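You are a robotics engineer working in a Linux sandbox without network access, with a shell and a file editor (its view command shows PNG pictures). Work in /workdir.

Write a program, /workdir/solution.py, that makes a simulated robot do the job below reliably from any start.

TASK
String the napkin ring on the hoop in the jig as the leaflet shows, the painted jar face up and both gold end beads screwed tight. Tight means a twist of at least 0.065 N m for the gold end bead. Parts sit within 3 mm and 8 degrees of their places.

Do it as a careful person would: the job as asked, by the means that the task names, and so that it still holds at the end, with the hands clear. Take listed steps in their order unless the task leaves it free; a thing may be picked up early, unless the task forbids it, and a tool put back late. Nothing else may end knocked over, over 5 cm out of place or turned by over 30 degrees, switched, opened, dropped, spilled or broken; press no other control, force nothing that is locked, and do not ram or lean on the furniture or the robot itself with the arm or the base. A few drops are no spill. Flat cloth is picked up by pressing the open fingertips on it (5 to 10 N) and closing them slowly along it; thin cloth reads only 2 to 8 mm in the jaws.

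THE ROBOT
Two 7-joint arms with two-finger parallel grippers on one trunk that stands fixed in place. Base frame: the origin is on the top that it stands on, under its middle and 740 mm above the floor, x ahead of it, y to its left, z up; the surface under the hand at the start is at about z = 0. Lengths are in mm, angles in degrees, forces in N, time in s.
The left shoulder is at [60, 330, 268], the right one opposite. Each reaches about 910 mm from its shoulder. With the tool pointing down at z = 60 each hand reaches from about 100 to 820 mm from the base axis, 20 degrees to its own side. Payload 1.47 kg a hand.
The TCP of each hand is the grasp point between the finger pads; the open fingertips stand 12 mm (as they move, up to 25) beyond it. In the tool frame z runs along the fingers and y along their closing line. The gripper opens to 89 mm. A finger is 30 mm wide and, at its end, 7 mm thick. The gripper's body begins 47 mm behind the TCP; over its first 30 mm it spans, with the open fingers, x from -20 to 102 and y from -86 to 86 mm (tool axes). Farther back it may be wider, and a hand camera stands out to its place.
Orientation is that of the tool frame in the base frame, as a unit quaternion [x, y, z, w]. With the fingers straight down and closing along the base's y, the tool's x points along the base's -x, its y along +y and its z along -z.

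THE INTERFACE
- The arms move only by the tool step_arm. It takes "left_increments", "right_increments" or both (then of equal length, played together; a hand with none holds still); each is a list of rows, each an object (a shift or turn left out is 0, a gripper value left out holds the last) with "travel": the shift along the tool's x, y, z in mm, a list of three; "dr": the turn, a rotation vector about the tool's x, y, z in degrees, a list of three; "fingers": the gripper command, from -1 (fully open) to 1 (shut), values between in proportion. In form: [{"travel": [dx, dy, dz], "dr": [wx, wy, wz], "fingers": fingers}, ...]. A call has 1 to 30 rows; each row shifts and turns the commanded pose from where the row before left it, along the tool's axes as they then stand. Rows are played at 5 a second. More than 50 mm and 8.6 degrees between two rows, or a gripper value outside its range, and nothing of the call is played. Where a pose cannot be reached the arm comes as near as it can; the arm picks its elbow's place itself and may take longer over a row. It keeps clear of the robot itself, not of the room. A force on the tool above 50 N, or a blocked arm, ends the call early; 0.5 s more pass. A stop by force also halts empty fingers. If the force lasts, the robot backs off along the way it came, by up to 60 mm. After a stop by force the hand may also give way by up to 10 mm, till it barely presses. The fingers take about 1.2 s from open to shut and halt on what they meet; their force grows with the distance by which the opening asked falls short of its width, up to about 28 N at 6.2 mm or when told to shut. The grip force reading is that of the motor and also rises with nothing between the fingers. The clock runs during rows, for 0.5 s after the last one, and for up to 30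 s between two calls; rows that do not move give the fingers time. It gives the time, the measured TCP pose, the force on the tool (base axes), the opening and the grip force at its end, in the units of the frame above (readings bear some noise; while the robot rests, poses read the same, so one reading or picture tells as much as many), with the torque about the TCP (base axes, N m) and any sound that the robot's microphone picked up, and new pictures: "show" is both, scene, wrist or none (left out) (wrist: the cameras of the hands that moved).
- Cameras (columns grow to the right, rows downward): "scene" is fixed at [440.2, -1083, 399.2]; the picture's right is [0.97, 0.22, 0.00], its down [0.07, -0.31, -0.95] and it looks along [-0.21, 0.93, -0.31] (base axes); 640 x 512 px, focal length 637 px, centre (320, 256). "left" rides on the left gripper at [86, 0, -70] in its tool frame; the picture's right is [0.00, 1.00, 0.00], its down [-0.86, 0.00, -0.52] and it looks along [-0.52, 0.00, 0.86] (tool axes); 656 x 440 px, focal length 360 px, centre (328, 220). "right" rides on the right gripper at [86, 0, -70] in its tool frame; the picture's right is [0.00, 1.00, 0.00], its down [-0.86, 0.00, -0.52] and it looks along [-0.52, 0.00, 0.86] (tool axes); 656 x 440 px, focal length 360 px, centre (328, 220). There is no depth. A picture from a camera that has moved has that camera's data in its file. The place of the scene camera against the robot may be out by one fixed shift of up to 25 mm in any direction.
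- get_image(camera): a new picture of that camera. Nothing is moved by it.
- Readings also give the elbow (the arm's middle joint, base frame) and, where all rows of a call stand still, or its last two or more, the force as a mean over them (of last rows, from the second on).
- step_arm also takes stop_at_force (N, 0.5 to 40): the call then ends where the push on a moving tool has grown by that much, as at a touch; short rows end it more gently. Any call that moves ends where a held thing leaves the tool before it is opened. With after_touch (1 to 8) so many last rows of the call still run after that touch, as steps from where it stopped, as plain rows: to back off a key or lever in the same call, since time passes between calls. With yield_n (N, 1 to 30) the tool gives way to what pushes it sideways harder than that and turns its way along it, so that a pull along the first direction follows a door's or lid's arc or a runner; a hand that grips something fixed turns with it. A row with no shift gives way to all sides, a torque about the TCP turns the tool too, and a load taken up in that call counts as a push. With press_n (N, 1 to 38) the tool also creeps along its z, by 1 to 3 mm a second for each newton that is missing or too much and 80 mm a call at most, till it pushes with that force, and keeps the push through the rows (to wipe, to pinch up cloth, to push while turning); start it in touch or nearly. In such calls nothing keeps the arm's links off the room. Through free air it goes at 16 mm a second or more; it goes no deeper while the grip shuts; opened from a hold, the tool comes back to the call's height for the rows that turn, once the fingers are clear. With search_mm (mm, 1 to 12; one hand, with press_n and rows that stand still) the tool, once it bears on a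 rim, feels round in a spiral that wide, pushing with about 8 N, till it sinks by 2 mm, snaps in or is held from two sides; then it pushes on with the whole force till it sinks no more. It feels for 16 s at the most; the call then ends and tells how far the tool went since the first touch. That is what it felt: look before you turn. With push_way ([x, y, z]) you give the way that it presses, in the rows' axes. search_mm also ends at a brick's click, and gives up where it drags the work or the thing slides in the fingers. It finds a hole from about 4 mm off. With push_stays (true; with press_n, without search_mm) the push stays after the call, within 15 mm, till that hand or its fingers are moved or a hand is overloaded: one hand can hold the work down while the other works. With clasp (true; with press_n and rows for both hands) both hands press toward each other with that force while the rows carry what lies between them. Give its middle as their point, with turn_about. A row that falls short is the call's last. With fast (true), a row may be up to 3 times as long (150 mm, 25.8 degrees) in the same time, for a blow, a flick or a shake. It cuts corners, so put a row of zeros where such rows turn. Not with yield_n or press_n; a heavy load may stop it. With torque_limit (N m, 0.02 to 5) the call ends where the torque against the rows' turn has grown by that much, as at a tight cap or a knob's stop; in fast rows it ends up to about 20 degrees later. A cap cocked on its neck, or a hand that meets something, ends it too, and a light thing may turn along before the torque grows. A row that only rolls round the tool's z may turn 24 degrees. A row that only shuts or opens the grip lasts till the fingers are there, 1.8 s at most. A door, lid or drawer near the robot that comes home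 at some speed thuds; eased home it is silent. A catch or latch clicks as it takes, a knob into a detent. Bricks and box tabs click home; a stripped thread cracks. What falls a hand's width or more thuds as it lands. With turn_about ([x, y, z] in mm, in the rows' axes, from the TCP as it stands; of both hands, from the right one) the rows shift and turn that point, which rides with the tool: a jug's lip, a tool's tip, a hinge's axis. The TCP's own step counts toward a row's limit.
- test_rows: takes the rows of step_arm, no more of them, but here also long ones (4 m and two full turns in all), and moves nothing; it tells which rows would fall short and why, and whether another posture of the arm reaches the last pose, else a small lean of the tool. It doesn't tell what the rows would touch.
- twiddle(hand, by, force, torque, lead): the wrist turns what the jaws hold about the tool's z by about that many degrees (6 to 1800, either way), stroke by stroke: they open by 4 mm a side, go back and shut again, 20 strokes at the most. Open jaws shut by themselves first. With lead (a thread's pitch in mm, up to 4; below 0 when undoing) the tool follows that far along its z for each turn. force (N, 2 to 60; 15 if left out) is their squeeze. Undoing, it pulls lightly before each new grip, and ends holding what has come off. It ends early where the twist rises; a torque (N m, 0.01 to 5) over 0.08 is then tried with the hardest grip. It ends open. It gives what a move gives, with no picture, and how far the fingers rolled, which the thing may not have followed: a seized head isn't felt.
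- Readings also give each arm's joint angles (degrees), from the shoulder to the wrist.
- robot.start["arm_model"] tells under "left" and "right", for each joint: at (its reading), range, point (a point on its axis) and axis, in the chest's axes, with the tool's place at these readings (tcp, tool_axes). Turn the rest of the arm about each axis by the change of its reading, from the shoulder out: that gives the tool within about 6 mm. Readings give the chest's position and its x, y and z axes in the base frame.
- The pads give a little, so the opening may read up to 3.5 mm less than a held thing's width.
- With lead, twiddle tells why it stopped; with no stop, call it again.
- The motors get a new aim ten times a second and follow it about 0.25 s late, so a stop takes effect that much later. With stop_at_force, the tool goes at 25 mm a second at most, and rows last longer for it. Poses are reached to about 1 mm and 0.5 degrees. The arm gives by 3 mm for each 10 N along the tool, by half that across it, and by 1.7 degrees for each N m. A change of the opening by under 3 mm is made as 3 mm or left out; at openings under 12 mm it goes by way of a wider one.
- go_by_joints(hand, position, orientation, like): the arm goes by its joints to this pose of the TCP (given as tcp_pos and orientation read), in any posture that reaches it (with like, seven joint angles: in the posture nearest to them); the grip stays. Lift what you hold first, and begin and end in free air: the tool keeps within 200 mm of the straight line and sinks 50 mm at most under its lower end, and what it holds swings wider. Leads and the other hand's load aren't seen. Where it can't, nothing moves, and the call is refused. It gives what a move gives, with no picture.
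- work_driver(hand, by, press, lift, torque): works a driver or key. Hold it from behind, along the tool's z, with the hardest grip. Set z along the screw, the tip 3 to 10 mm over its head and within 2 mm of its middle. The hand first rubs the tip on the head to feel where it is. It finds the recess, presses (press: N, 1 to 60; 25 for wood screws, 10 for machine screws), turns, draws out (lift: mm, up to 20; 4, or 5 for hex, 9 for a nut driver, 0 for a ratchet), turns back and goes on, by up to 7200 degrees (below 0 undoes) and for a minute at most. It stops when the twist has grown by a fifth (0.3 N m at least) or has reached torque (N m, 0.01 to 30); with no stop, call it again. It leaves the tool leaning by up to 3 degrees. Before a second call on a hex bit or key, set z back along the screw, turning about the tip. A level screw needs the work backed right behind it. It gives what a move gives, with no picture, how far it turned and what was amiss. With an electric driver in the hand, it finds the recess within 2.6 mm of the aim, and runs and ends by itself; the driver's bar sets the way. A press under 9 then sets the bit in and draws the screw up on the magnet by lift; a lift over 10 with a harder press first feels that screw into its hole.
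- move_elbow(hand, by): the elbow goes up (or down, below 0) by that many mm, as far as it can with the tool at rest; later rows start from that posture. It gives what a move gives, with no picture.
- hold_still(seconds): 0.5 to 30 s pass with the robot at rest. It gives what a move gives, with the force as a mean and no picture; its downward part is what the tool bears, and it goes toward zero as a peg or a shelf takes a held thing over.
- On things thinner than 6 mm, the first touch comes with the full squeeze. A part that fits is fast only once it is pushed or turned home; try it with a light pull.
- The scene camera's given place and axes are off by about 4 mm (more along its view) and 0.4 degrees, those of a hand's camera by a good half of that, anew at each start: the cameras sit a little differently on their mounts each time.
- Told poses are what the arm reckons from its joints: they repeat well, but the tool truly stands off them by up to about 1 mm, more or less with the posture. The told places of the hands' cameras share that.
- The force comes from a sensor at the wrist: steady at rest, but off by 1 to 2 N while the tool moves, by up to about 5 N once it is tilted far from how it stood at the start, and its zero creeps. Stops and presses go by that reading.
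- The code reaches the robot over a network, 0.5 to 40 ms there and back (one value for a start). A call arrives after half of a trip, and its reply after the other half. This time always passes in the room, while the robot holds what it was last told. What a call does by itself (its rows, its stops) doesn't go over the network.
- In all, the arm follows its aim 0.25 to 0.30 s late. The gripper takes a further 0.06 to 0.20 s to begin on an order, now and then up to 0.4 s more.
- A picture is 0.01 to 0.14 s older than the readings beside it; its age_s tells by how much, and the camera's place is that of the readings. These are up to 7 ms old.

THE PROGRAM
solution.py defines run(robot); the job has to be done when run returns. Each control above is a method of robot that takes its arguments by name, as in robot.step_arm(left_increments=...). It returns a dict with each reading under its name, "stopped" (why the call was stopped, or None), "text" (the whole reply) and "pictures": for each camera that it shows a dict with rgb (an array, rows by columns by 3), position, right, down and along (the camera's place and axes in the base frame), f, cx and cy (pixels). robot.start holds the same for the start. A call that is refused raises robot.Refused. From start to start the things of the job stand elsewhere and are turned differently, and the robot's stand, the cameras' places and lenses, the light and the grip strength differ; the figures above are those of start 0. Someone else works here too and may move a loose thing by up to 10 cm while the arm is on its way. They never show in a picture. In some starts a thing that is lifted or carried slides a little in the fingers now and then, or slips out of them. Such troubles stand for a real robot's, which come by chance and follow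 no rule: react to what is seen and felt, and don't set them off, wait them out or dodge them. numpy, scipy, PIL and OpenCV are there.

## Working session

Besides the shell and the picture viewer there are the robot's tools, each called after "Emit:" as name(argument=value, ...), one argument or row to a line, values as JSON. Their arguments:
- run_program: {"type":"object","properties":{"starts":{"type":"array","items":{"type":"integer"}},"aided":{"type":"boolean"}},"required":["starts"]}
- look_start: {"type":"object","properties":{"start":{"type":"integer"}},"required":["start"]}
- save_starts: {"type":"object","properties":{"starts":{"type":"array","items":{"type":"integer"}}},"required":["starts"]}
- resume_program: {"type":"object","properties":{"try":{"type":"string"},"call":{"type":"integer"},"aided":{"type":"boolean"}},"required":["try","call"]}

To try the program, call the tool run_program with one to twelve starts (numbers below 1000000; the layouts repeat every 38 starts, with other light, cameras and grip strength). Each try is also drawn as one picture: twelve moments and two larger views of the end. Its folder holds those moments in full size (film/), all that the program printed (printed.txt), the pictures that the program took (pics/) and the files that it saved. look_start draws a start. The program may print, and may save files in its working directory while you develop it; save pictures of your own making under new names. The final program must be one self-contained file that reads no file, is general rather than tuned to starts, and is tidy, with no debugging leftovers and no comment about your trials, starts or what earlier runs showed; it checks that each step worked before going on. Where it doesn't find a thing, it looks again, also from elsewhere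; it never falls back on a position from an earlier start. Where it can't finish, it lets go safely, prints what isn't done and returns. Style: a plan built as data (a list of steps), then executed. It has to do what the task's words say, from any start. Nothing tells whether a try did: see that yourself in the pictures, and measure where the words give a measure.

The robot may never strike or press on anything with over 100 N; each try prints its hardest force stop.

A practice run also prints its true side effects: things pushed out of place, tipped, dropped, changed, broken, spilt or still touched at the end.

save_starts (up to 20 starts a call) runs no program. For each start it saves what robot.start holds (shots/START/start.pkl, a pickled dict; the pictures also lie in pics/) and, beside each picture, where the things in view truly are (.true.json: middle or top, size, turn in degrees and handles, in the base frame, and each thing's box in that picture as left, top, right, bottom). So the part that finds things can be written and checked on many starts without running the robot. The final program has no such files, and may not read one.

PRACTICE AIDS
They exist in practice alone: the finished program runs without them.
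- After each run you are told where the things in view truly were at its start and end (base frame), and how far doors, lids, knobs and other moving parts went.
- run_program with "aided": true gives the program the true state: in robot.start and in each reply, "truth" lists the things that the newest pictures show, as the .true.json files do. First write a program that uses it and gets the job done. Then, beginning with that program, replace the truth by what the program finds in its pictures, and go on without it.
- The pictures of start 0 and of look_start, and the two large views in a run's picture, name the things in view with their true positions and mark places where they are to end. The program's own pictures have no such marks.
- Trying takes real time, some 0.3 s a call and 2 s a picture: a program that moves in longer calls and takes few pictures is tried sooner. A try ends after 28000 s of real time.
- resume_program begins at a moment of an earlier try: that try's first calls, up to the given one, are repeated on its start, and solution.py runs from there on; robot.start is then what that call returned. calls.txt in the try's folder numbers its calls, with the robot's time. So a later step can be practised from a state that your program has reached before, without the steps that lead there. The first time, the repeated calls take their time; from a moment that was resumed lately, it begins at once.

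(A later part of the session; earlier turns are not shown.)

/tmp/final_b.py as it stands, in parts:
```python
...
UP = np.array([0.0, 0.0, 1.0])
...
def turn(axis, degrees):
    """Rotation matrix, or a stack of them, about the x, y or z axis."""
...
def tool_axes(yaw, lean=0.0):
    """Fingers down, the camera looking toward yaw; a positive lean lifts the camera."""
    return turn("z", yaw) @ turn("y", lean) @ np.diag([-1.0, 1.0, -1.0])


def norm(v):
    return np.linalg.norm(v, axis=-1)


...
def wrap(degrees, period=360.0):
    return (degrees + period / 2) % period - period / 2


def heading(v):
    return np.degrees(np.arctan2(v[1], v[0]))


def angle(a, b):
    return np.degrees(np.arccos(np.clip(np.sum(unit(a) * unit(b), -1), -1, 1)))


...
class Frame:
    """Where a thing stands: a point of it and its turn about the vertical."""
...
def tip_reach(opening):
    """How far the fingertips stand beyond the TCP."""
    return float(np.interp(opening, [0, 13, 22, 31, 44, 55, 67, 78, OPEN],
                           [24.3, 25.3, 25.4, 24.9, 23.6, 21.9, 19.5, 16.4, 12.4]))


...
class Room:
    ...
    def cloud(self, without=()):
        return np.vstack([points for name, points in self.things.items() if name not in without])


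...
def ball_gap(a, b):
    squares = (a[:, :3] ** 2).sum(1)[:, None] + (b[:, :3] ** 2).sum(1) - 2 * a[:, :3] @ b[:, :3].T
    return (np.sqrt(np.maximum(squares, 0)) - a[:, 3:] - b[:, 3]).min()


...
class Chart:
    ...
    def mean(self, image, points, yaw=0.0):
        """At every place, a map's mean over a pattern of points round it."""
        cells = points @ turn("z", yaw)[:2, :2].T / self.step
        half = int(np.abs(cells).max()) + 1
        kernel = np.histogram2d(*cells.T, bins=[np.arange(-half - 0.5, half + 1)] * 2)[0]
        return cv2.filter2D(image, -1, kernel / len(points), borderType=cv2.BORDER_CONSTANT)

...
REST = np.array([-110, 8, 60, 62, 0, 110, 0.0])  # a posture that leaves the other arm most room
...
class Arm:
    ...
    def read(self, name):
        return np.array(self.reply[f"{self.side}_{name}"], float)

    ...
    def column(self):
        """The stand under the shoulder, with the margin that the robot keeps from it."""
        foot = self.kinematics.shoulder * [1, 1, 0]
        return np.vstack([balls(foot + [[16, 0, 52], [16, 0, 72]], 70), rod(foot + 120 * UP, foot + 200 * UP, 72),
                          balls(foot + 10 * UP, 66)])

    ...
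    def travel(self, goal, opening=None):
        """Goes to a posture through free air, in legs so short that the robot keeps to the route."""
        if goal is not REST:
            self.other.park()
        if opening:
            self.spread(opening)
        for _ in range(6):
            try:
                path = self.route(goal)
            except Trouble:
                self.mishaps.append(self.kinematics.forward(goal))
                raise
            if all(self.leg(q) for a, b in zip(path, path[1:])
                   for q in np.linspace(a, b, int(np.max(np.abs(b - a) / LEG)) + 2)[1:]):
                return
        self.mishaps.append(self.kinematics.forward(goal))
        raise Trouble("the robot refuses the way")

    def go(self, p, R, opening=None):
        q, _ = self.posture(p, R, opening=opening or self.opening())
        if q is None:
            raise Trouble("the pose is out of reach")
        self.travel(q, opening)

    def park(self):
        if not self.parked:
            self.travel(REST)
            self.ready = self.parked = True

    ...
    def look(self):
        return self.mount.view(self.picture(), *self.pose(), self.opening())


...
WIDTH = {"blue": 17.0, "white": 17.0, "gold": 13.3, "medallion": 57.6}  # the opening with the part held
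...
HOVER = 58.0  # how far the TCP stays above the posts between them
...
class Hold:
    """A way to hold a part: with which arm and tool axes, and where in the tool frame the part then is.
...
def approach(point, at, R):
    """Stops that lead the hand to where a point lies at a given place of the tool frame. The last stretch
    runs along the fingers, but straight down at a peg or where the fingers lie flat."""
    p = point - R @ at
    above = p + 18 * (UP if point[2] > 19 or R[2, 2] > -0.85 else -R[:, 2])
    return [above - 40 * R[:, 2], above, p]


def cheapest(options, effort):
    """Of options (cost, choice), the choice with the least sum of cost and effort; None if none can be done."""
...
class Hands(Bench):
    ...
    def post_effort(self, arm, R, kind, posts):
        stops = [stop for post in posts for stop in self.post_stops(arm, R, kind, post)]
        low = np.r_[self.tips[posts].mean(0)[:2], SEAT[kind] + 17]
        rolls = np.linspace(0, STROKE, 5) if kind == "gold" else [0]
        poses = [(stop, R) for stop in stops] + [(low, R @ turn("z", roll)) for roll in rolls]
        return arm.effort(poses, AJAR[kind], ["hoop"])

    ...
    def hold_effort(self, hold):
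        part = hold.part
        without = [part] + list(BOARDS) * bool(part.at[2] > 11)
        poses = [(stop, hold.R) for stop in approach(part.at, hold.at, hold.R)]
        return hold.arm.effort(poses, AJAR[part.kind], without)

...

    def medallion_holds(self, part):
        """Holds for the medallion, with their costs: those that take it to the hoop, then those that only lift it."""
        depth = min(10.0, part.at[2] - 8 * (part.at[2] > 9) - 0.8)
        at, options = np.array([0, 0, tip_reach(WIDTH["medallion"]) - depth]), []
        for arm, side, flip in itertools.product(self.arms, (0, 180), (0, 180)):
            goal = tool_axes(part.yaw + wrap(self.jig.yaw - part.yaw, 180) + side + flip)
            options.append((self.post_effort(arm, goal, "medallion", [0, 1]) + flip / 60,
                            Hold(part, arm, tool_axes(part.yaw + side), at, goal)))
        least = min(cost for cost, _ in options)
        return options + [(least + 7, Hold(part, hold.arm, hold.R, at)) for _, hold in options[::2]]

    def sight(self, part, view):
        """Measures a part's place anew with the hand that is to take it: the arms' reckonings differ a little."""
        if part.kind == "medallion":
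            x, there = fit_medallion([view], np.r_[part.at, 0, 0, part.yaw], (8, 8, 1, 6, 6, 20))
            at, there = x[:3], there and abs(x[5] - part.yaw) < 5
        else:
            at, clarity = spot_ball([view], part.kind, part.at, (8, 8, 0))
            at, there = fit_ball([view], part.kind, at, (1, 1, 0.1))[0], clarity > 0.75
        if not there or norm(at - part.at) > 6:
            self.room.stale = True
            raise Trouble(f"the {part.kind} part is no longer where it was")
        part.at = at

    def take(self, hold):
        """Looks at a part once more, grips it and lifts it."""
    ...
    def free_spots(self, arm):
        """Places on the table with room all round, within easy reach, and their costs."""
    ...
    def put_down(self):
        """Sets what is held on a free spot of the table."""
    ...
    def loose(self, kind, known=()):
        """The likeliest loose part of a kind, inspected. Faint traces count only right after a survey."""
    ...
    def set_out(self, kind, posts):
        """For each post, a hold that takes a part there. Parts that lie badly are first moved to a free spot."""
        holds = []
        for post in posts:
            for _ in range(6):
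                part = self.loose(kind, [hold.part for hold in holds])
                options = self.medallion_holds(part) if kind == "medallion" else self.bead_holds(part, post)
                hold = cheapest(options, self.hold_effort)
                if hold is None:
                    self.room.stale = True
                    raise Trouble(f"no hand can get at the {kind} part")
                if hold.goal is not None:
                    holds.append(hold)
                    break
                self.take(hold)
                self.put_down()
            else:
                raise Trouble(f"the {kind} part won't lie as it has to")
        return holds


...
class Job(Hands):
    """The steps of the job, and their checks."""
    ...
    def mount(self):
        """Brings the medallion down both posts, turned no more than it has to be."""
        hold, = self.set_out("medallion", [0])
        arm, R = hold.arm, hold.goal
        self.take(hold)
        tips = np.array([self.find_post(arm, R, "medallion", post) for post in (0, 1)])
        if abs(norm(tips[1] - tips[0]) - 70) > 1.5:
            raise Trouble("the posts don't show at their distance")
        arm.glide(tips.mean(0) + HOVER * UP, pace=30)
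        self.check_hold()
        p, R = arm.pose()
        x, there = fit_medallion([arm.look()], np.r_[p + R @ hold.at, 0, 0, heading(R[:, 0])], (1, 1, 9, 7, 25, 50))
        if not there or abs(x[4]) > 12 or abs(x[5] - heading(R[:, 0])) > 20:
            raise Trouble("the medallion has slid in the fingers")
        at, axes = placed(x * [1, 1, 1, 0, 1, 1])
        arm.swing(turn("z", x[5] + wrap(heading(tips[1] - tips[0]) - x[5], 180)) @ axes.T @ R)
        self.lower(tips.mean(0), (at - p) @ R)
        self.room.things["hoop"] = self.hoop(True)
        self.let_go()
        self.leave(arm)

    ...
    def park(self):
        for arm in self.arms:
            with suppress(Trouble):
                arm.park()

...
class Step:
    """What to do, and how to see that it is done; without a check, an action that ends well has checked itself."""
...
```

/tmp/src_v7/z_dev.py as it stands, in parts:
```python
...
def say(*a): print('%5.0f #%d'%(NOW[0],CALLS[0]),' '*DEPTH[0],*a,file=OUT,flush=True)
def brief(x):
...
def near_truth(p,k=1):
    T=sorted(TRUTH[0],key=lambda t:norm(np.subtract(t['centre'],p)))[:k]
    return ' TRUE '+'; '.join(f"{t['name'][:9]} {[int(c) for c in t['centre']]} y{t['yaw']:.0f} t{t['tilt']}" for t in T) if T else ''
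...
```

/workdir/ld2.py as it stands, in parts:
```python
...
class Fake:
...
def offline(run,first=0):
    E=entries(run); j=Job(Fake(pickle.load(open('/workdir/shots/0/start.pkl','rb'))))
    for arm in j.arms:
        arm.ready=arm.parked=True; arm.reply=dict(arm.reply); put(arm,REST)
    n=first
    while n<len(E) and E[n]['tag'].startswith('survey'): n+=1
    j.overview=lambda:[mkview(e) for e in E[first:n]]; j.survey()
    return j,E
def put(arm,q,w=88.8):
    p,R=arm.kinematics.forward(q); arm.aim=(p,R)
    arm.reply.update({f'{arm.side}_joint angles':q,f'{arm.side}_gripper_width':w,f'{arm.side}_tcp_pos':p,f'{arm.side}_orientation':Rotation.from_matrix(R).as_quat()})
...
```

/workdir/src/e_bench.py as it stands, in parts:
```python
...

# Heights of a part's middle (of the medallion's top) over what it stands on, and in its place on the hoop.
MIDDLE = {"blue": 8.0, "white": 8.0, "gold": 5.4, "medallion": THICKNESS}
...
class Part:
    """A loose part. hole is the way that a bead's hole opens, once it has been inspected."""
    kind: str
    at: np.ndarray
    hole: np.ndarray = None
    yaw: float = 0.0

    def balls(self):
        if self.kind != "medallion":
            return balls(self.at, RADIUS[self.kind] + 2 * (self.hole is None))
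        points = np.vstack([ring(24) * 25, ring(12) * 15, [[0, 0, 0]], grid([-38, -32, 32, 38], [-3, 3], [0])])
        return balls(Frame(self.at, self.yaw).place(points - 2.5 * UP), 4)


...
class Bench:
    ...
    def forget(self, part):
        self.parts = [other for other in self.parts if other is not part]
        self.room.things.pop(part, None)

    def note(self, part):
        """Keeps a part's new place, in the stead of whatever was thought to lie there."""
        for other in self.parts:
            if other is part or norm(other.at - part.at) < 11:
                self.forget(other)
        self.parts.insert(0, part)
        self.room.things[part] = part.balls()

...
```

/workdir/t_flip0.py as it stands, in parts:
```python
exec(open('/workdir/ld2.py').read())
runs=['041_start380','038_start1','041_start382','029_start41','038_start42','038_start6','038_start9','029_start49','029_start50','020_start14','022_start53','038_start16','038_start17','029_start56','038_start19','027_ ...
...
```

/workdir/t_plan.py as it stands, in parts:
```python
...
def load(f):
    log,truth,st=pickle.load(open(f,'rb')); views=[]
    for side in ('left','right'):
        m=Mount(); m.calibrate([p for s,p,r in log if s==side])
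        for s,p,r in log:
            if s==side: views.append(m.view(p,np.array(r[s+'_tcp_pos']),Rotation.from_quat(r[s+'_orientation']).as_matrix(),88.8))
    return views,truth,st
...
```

```bash
cd /workdir && cat > t_flip.py <<'EOF'
exec(open('/workdir/ld2.py').read())
L={**pickle.load(open('/tmp/lay0.pkl','rb')),**pickle.load(open('/tmp/lay1.pkl','rb'))}
st=pickle.load(open('/workdir/shots/0/start.pkl','rb'))
def job(d):
    j=Job(Fake(st))
    for arm in j.arms:
        arm.ready=arm.parked=True; arm.reply=dict(arm.reply); put(arm,REST)
    j.jig=Frame(*d['jig']); j.tips=d['tips']; j.ground=d['ground']; j.room.things=dict(d['things']); j.room.level=20; j.room.stale=False
    for k,at in d['others']:
        if k=='gold' and norm(at-j.jig.at)<80: continue
        p=Part(k,at); j.room.things[p]=p.balls()
    return j
def table(j,part):
    depth=min(10.0, part.at[2] - 8 * (part.at[2] > 9) - 0.8); at=np.array([0, 0, tip_reach(WIDTH["medallion"]) - depth])
    if not hasattr(j,'post'): j.post=np.array([[j.post_effort(arm,tool_axes(j.jig.yaw+s),'medallion',[0,1]) for s in (0,180)] for arm in j.arms])
    H=[[Hold(part,arm,tool_axes(part.yaw+s),at) for s in (0,180)] for arm in j.arms]
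    return H,np.array([[j.hold_effort(h) for h in r] for r in H])
def lay(j,hold,align):
    arm=hold.arm; off=hold.part.yaw-heading(-hold.R[:,0]); j.forget(hold.part)
    def effort(c): return arm.effort([(s,c[1]) for s in approach(c[0]+8*UP,hold.at,c[1])],74.0)
    c=cheapest([(cost+align*abs(wrap(yaw+off-j.jig.yaw))/180,(spot,tool_axes(yaw))) for spot,cost in j.free_spots(arm) for yaw in range(0,360,30)],effort)
    if c is None: return None
    p=Part('medallion',c[0]+4.2*UP,yaw=heading(-c[1][:,0])+off); j.note(p); return p
rng=np.random.default_rng(int(sys.argv[1]))
for run,d in list(L.items())[int(sys.argv[1])::2]:
    cases=[(np.array(d['med']['centre'])+2.2*UP,d['med']['yaw'])]
    j=job(d); cloud=j.room.cloud()
    G=[g for g in d['ground'] if norm(g-j.jig.at)<260 and (norm(cloud[:,:2]-g[:2])-cloud[:,3]).min()>48]
    cases+=[(G[rng.integers(len(G))]+4.2*UP,rng.uniform(0,360)) for _ in range(3)]
    for n,(at,yaw) in enumerate(cases):
        line=f"{run} {n} "
        for align in (0,6):
            for q in list(j.parts): j.forget(q)
            p=Part('medallion',at,yaw=yaw); j.note(p); s=''
            for moves in range(3):
                H,pick=table(j,p); right=(pick+j.post).min(); flip=(pick+j.post[:,::-1]).min(); lift=j.post.min()+7+pick.min()
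                s+=f" [r{right:.0f} f{flip:.0f} l{lift:.0f}]"
                if right<=lift or np.isinf(lift): break
                a,b=np.unravel_index(np.argmin(pick),(2,2)); p=lay(j,H[a][b],align)
                if p is None: s+=' nospot'; break
            line+=f" | a{align}"+s
            if moves==0: break
        print(line,flush=True)
EOF
export OMP_NUM_THREADS=1 OPENBLAS_NUM_THREADS=1; timeout 560 python t_flip.py 0 > /tmp/f0.txt 2>&1 & timeout 560 python t_flip.py 1 > /tmp/f1.txt 2>&1; wait; cat /tmp/f0.txt /tmp/f1.txt
```

```text
041_start380 0  | a0 [r2 f2 l8]
041_start380 1  | a0 [r2 f2 l9]
041_start380 2  | a0 [r2 f1 l8]
041_start380 3  | a0 [r4 f3 l10]
038_start42 0  | a0 [r1 f2 l8]
038_start42 1  | a0 [r2 f2 l8]
038_start42 2  | a0 [r3 f4 l9]
038_start42 3  | a0 [r1 f1 l8]
029_start50 0  | a0 [r1 f1 l8]
029_start50 1  | a0 [r1 f2 l8]
029_start50 2  | a0 [r3 f2 l9]
029_start50 3  | a0 [rinf finf linf]
038_start17 0  | a0 [r2 f2 l9]
038_start17 1  | a0 [r1 f2 l8]
038_start17 2  | a0 [r3 f3 l9]
038_start17 3  | a0 [r1 f1 l8]
041_start401 0  | a0 [r2 f2 l9]
041_start401 1  | a0 [r2 f2 l9]
041_start401 2  | a0 [r2 f2 l9]
041_start401 3  | a0 [r3 f4 l10]
022_start65 0  | a0 [r2 f4 l9]
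022_start65 1  | a0 [rinf finf linf]
022_start65 2  | a0 [r4 f2 l9]
022_start65 3  | a0 [r1 f1 l8]
029_start71 0  | a0 [r4 f4 l9]
029_start71 1  | a0 [rinf finf linf]
029_start71 2  | a0 [r3 f4 l8]
029_start71 3  | a0 [r3 f2 l8]
035_start37 0  | a0 [r4 f4 l9]
035_start37 1  | a0 [r2 f3 l9]
035_start37 2  | a0 [r4 f3 l10]
035_start37 3  | a0 [rinf finf linf]
029_start41 0  | a0 [r1 f1 l8]
029_start41 1  | a0 [r1 f1 l8]
029_start41 2  | a0 [r8 f7 l14]
029_start41 3  | a0 [r26 f26 l33]
029_start49 0  | a0 [r12 f12 l9] [r8 f8 l8] | a6 [r12 f12 l9] [r8 f8 l8]
029_start49 1  | a0 [rinf f19 l17] [r8 f8 l8] | a6 [rinf f19 l17] [r8 f8 l8]
029_start49 2  | a0 [r5 f4 l11]
029_start49 3  | a0 [rinf finf linf]
038_start16 0  | a0 [r2 f3 l9]
038_start16 1  | a0 [r3 f3 l10]
038_start16 2  | a0 [r6 f6 l10]
038_start16 3  | a0 [rinf finf linf]
027_start58 0  | a0 [r2 f2 l9]
027_start58 1  | a0 [r2 f1 l8]
027_start58 2  | a0 [r1 f1 l8]
027_start58 3  | a0 [r2 f3 l9]
038_start26 0  | a0 [r2 f2 l8]
038_start26 1  | a0 [r2 f2 l9]
038_start26 2  | a0 [r1 f1 l8]
038_start26 3  | a0 [r1 f1 l8]
038_start31 0  | a0 [r1 f2 l8]
038_start31 1  | a0 [r2 f2 l9]
038_start31 2  | a0 [r2 f2 l9]
038_start31 3  | a0 [r5 f5 l12]
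035_start36 0  | a0 [r4 f4 l9]
035_start36 1  | a0 [rinf finf linf]
035_start36 2  | a0 [r12 f12 l17]
035_start36 3  | a0 [r8 f8 l15]
041_start382 0  | a0 [r2 f2 l9]
041_start382 1  | a0 [r8 f8 l15]
041_start382 2  | a0 [r2 f2 l9]
041_start382 3  | a0 [r2 f2 l9]
038_start9 0  | a0 [r2 f3 l9]
038_start9 1  | a0 [r1 f1 l8]
038_start9 2  | a0 [r1 f1 l8]
038_start9 3  | a0 [r2 f1 l8]
022_start53 0  | a0 [r1 f2 l8]
022_start53 1  | a0 [r2 f2 l9]
022_start53 2  | a0 [r4 f4 l11]
022_start53 3  | a0 [r1 f1 l8]
038_start19 0  | a0 [r2 f2 l8]
038_start19 1  | a0 [rinf finf linf]
038_start19 2  | a0 [r4 f4 l11]
038_start19 3  | a0 [r10 f10 l16]
041_start63 0  | a0 [r12 f13 l9] [r2 f1 l8] | a6 [r12 f13 l9] [r1 f2 l8]
041_start63 1  | a0 [r15 f12 l9] [r1 f2 l8] | a6 [r15 f12 l9] [r1 f2 l8]
041_start63 2  | a0 [rinf finf linf]
041_start63 3  | a0 [r4 f4 l11]
035_start68 0  | a0 [r4 f4 l9]
035_start68 1  | a0 [r13 f13 l18]
035_start68 2  | a0 [r3 f2 l9]
035_start68 3  | a0 [r2 f3 l9]
038_start35 0  | a0 [r4 f4 l9]
038_start35 1  | a0 [r3 f2 l8]
038_start35 2  | a0 [rinf finf linf]
038_start35 3  | a0 [r11 f11 l16]
038_start1 0  | a0 [r1 f1 l8]
038_start1 1  | a0 [r1 f1 l8]
038_start1 2  | a0 [r1 f1 l8]
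038_start1 3  | a0 [r1 f1 l8]
038_start6 0  | a0 [r2 f2 l8]
038_start6 1  | a0 [r1 f2 l8]
038_start6 2  | a0 [r1 f2 l8]
038_start6 3  | a0 [r1 f1 l8]
020_start14 0  | a0 [r2 f2 l9]
020_start14 1  | a0 [r1 f1 l8]
020_start14 2  | a0 [r1 f1 l8]
020_start14 3  | a0 [r1 f1 l8]
029_start56 0  | a0 [r2 f2 l8]
029_start56 1  | a0 [r4 f4 l10]
029_start56 2  | a0 [r2 f3 l9]
029_start56 3  | a0 [r3 f2 l9]
035_start23 0  | a0 [r1 f1 l8]
035_start23 1  | a0 [r1 f1 l8]
035_start23 2  | a0 [r2 f2 l9]
035_start23 3  | a0 [r3 f3 l10]
035_start29 0  | a0 [r1 f1 l8]
035_start29 1  | a0 [r1 f2 l8]
035_start29 2  | a0 [r2 f1 l8]
035_start29 3  | a0 [rinf finf linf]
035_start34 0  | a0 [r4 f4 l9]
035_start34 1  | a0 [r7 f7 l14]
035_start34 2  | a0 [r6 f6 l10]
035_start34 3  | a0 [rinf finf linf]
```

```bash
cd /workdir && cat > t_flip2.py <<'EOF'
exec(open('/workdir/t_flip.py').read().split('rng=')[0])
rng=np.random.default_rng(int(sys.argv[1]))
if sys.argv[1]=='0':
    d=L['029_start49']; j=job(d); p=Part('medallion',np.array(d['med']['centre'])+2.2*UP,yaw=d['med']['yaw']); j.note(p)
    for k in range(3):
        H,pick=table(j,p); print(p.at,p.yaw,'post',j.post.ravel(),'pick',pick.ravel()); a,b=np.unravel_index(np.argmin(pick),(2,2)); p=lay(j,H[a][b],0)
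res=[]
for run,d in list(L.items())[int(sys.argv[1])::2]:
    j=job(d); cloud=j.room.cloud(); m=np.array(d['med']['centre'])*[1,1,0]
    cl=np.vstack([cloud[cloud[:,2]-cloud[:,3]<10]]+[a.column()[-1:] for a in j.arms])
    n=0
    for _ in range(400):
        g=m+rng.random()*(j.jig.at-m)+np.r_[rng.normal(0,60,2),0]; yaw=rng.uniform(0,360)
        p=Part('medallion',g+4.2*UP,yaw=yaw)
        if ball_gap(p.balls(),cl)<0: continue
        for q in list(j.parts): j.forget(q)
        j.note(p); at=np.array([0,0,tip_reach(57.6)-3.4])
        def best(skews): return min(j.hold_effort(Hold(p,arm,tool_axes(yaw+s+k),at)) for arm in j.arms for s in (0,180) for k in skews)
        e0=best([0]); e1=e0 if e0<15 else min(e0,best([-35,35])); res.append((e0,e1)); n+=1
        if n==14: break
res=np.array(res); print(len(res),'inf',np.isinf(res).mean(0),'>15',(res>15).mean(0))
EOF
export OMP_NUM_THREADS=1 OPENBLAS_NUM_THREADS=1; timeout 560 python t_flip2.py 0 > /tmp/f0.txt 2>&1 & timeout 560 python t_flip2.py 1 > /tmp/f1.txt 2>&1; wait; cat /tmp/f0.txt /tmp/f1.txt
```

```text
[ 405.  -373.    24.2] -63.0 post [ 1.78  0.98   inf 10.47] pick [ inf  inf 1.09 1.09]
[156.  150.    4.2] 0.0 post [ 1.78  0.98   inf 10.47] pick [6.96 7.05 0.39 0.48]
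[156.  150.    4.2] 0.0 post [ 1.78  0.98   inf 10.47] pick [6.96 7.05 0.39 0.48]
210 inf [0.42 0.19] >15 [0.46 0.2 ]
196 inf [0.4  0.13] >15 [0.45 0.17]
```

```bash
cd /workdir && python - <<'EOF'
p='/workdir/src/f_hands.py'; s=open(p).read()
old=s[s.index('    def medallion_holds'):s.index('    def sight')]
new='''    def medallion_holds(self, part, moves):
        """Holds for the medallion, with their costs: those that take it to the hoop with the jar's lid toward the
        leaflet, then those that only lift it, square or askew, which cost more with each move that it has had."""
        depth = min(10.0, part.at[2] - 8 * (part.at[2] > 9) - 0.8)
        at, options = np.array([0, 0, tip_reach(WIDTH["medallion"]) - depth]), []
        for arm, side in itertools.product(self.arms, (0, 180)):
            goal = tool_axes(self.jig.yaw + side)
            options.append((self.post_effort(arm, goal, "medallion", [0, 1]),
                            Hold(part, arm, tool_axes(part.yaw + side), at, goal)))
        lifting = min(cost for cost, _ in options) + 7 + 5 * moves
        return options + [(lifting + abs(skew) / 12, Hold(part, hold.arm, turn("z", skew) @ hold.R, at))
                          for _, hold in options for skew in (0, -35, 35)]

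'''
s=s.replace(old,new)
s=s.replace('''            for _ in range(6):
                part = self.loose(''','''            for moves in range(6):
                part = self.loose(''')
s=s.replace('self.medallion_holds(part) if','self.medallion_holds(part, moves) if')
open(p,'w').write(s)
p='/workdir/src/g_job.py'; s=open(p).read()
s=s.replace('"""Brings the medallion down both posts, turned no more than it has to be."""','"""Brings the medallion down both posts, the way round that the leaflet shows from above."""')
open(p,'w').write(s)
p='/workdir/src/e_bench.py'; s=open(p).read()
s=s.replace('''"""A loose part. hole is the way that a bead's hole opens, once it has been inspected."""''','''"""A loose part. Once it has been inspected, hole is the way that a bead's hole opens, and the medallion's
    yaw turns the y axis to its jar's lid."""''')
open(p,'w').write(s)
EOF
cat > src/x11.py <<'EOF'

_mh=Job.medallion_holds
def mh(self,part,moves):
    o=_mh(self,part,moves)
    if moves<2: o=[x for x in o[4:] if 30<angle(x[1].R[:,0],turn('z',part.yaw)[:,0])%90<60]
    return o
Job.medallion_holds=mh
def final(job):
    hold,=job.set_out('medallion',[0]); job.take(hold)
    say('part yaw',hold.part.yaw,'R',brief(hold.R),'goal',brief(hold.goal),'jig',job.jig.yaw)
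    job.hold.arm.go(job.tips.mean(0)+HOVER*UP,hold.goal); v=job.hold.arm.look(); say(near_truth(job.tips.mean(0)+50*UP))
    job.put_down(); job.park()
PLAN=PLAN[:2]+[Step('skew test',final)]
TRIES=2
EOF
./mk.sh && awk 'length>120' solution.py; python -c "import solution" && ./mk.sh z_dev.py x11.py && python -c "import ast;ast.parse(open('solution.py').read())"
```

```text
(no output)
```

Emit:
run_program(
  starts=[49,2,16,58],
  aided=true,
)

```text
start 49: the program ran to its end; ended at 412 s after 249 calls; force stops 0; side effects: none; picture: runs/044_start49/film.png
truly, at the start (base frame, mm): white bead middle [108.0, -164.0, 16.0], turned 59.0 degrees; blue bead middle [32.0, -203.0, 8.0], turned -57.0 degrees; blue bead middle [87.0, 4.0, 8.0], turned -74.0 degrees; white bead middle [194.0, -166.0, 22.0], turned -34.0 degrees; jar medallion middle [405.0, -373.0, 22.0], turned -63.0 degrees; gold end bead middle [249.0, -447.0, 6.0], turned 87.0 degrees; gold end bead middle [284.0, -406.0, 6.0], turned -47.0 degrees; napkin ring leaflet middle [439.0, -65.0, 133.0], turned -28.0 degrees; pink bead middle [152.0, -138.0, 22.0], turned -34.0 degrees; brass hoop middle [237.0, -279.0, 46.0], turned -45.0 degrees; pink bead middle [164.0, -209.0, 22.0], turned -34.0 degrees; bead board middle [138.0, -160.0, 12.0], turned -34.0 degrees
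truly, at the end (base frame, mm): white bead middle [108.0, -164.0, 16.0], turned 59.0 degrees; blue bead middle [32.0, -203.0, 8.0], turned -57.0 degrees; blue bead middle [87.0, 4.0, 8.0], turned -74.0 degrees; white bead middle [194.0, -166.0, 22.0], turned -34.0 degrees; jar medallion middle [301.0, -192.0, 2.0], turned 0.0 degrees; gold end bead middle [249.0, -447.0, 6.0], turned 87.0 degrees; gold end bead middle [284.0, -406.0, 6.0], turned -47.0 degrees
skew test: the fingers didn't close on the medallion part
The napkin ring is strung and both end beads are tight.

start 2: the program ran to its end; ended at 327 s after 195 calls; force stops 0; side effects: none; picture: runs/044_start2/film.png
truly, at the start (base frame, mm): white bead middle [270.0, -167.0, 22.0], turned 1.0 degrees; blue bead middle [320.0, -166.0, 22.0], turned 1.0 degrees; blue bead middle [206.0, 12.0, 8.0], turned -143.0 degrees; white bead middle [625.0, 52.0, 8.0], turned 2.0 degrees; jar medallion middle [551.0, -150.0, 22.0], turned 13.0 degrees; gold end bead middle [525.0, 13.0, 6.0], turned -110.0 degrees; gold end bead middle [530.0, -244.0, 14.0], turned 129.0 degrees; brass hoop middle [465.0, -80.0, 46.0], turned 0.0 degrees; napkin ring leaflet middle [560.0, 213.0, 133.0], turned 10.0 degrees; pink bead middle [319.0, -114.0, 22.0], turned 1.0 degrees; pink bead middle [370.0, -165.0, 22.0], turned 1.0 degrees; medallion board middle [558.0, -176.0, 10.0], turned 13.0 degrees; bead board middle [320.0, -140.0, 12.0], turned 1.0 degrees
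truly, at the end (base frame, mm): white bead middle [270.0, -167.0, 22.0], turned 1.0 degrees; blue bead middle [320.0, -166.0, 22.0], turned 1.0 degrees; blue bead middle [206.0, 12.0, 8.0], turned -143.0 degrees; white bead middle [625.0, 52.0, 8.0], turned 2.0 degrees; jar medallion middle [174.0, 151.0, 2.0], turned 0.0 degrees; gold end bead middle [525.0, 13.0, 6.0], turned -110.0 degrees; gold end bead middle [530.0, -244.0, 14.0], turned 129.0 degrees
skew test: the fingers didn't close on the medallion part
The napkin ring is strung and both end beads are tight.

start 16: the program ran to its end; ended at 197 s after 137 calls; force stops 0; side effects: none; picture: runs/044_start16/film.png
truly, at the start (base frame, mm): white bead middle [477.0, 425.0, 8.0], turned 31.0 degrees; blue bead middle [348.0, 426.0, 22.0], turned -149.0 degrees; blue bead middle [507.0, 316.0, 8.0], turned 43.0 degrees; white bead middle [380.0, 248.0, 8.0], turned 84.0 degrees; gold end bead middle [325.0, 287.0, 6.0], turned 26.0 degrees; napkin ring leaflet middle [497.0, 69.0, 133.0], turned -133.0 degrees; brass hoop middle [251.0, 223.0, 46.0], turned -135.0 degrees; pink bead middle [305.0, 401.0, 22.0], turned -149.0 degrees; pink bead middle [374.0, 381.0, 22.0], turned -149.0 degrees; bead board middle [361.0, 404.0, 12.0], turned -149.0 degrees; medallion board middle [118.0, 125.0, 10.0], turned -158.0 degrees
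truly, at the end (base frame, mm): white bead middle [477.0, 425.0, 8.0], turned 31.0 degrees; blue bead middle [348.0, 426.0, 22.0], turned -149.0 degrees; blue bead middle [507.0, 316.0, 8.0], turned 43.0 degrees; white bead middle [380.0, 248.0, 8.0], turned 84.0 degrees; jar medallion middle [190.0, -103.0, 2.0], turned 86.0 degrees; gold end bead middle [325.0, 287.0, 6.0], turned 26.0 degrees; gold end bead middle [191.0, 317.0, 6.0], turned 137.0 degrees
skew test: the arm was held up (stopped (right hand): the held thing left the tool; the commanded pose is now the measured one)
skew test: the fingers didn't close on the medallion part
Not done: skew test.

start 58: the program ran to its end; ended at 351 s after 216 calls; force stops 0; side effects: none; picture: runs/044_start58/film.png
truly, at the start (base frame, mm): white bead middle [743.0, 199.0, 22.0], turned -159.0 degrees; blue bead middle [683.0, 202.0, 16.0], turned -30.0 degrees; blue bead middle [811.0, 134.0, 8.0], turned -19.0 degrees; white bead middle [548.0, -11.0, 8.0], turned -130.0 degrees; jar medallion middle [369.0, 135.0, 22.0], turned -177.0 degrees; gold end bead middle [631.0, 24.0, 6.0], turned 65.0 degrees; gold end bead middle [259.0, 154.0, 6.0], turned 89.0 degrees; napkin ring leaflet middle [571.0, -171.0, 133.0], turned -174.0 degrees; brass hoop middle [535.0, 80.0, 46.0], turned 180.0 degrees; medallion board middle [367.0, 162.0, 10.0], turned -177.0 degrees; pink bead middle [650.0, 163.0, 22.0], turned -159.0 degrees; pink bead middle [715.0, 133.0, 22.0], turned -159.0 degrees; bead board middle [706.0, 157.0, 12.0], turned -159.0 degrees
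truly, at the end (base frame, mm): white bead middle [743.0, 199.0, 22.0], turned -159.0 degrees; blue bead middle [683.0, 202.0, 16.0], turned -30.0 degrees; blue bead middle [811.0, 134.0, 8.0], turned -19.0 degrees; white bead middle [548.0, -11.0, 8.0], turned -130.0 degrees; jar medallion middle [228.0, -30.0, 2.0], turned 0.0 degrees; gold end bead middle [631.0, 24.0, 6.0], turned 65.0 degrees; gold end bead middle [259.0, 154.0, 6.0], turned 89.0 degrees
skew test: the hand was held up (stopped in row 5 (left hand): the held thing left the tool; the commanded pose is now the measured one)
The napkin ring is strung and both end beads are tight.
```

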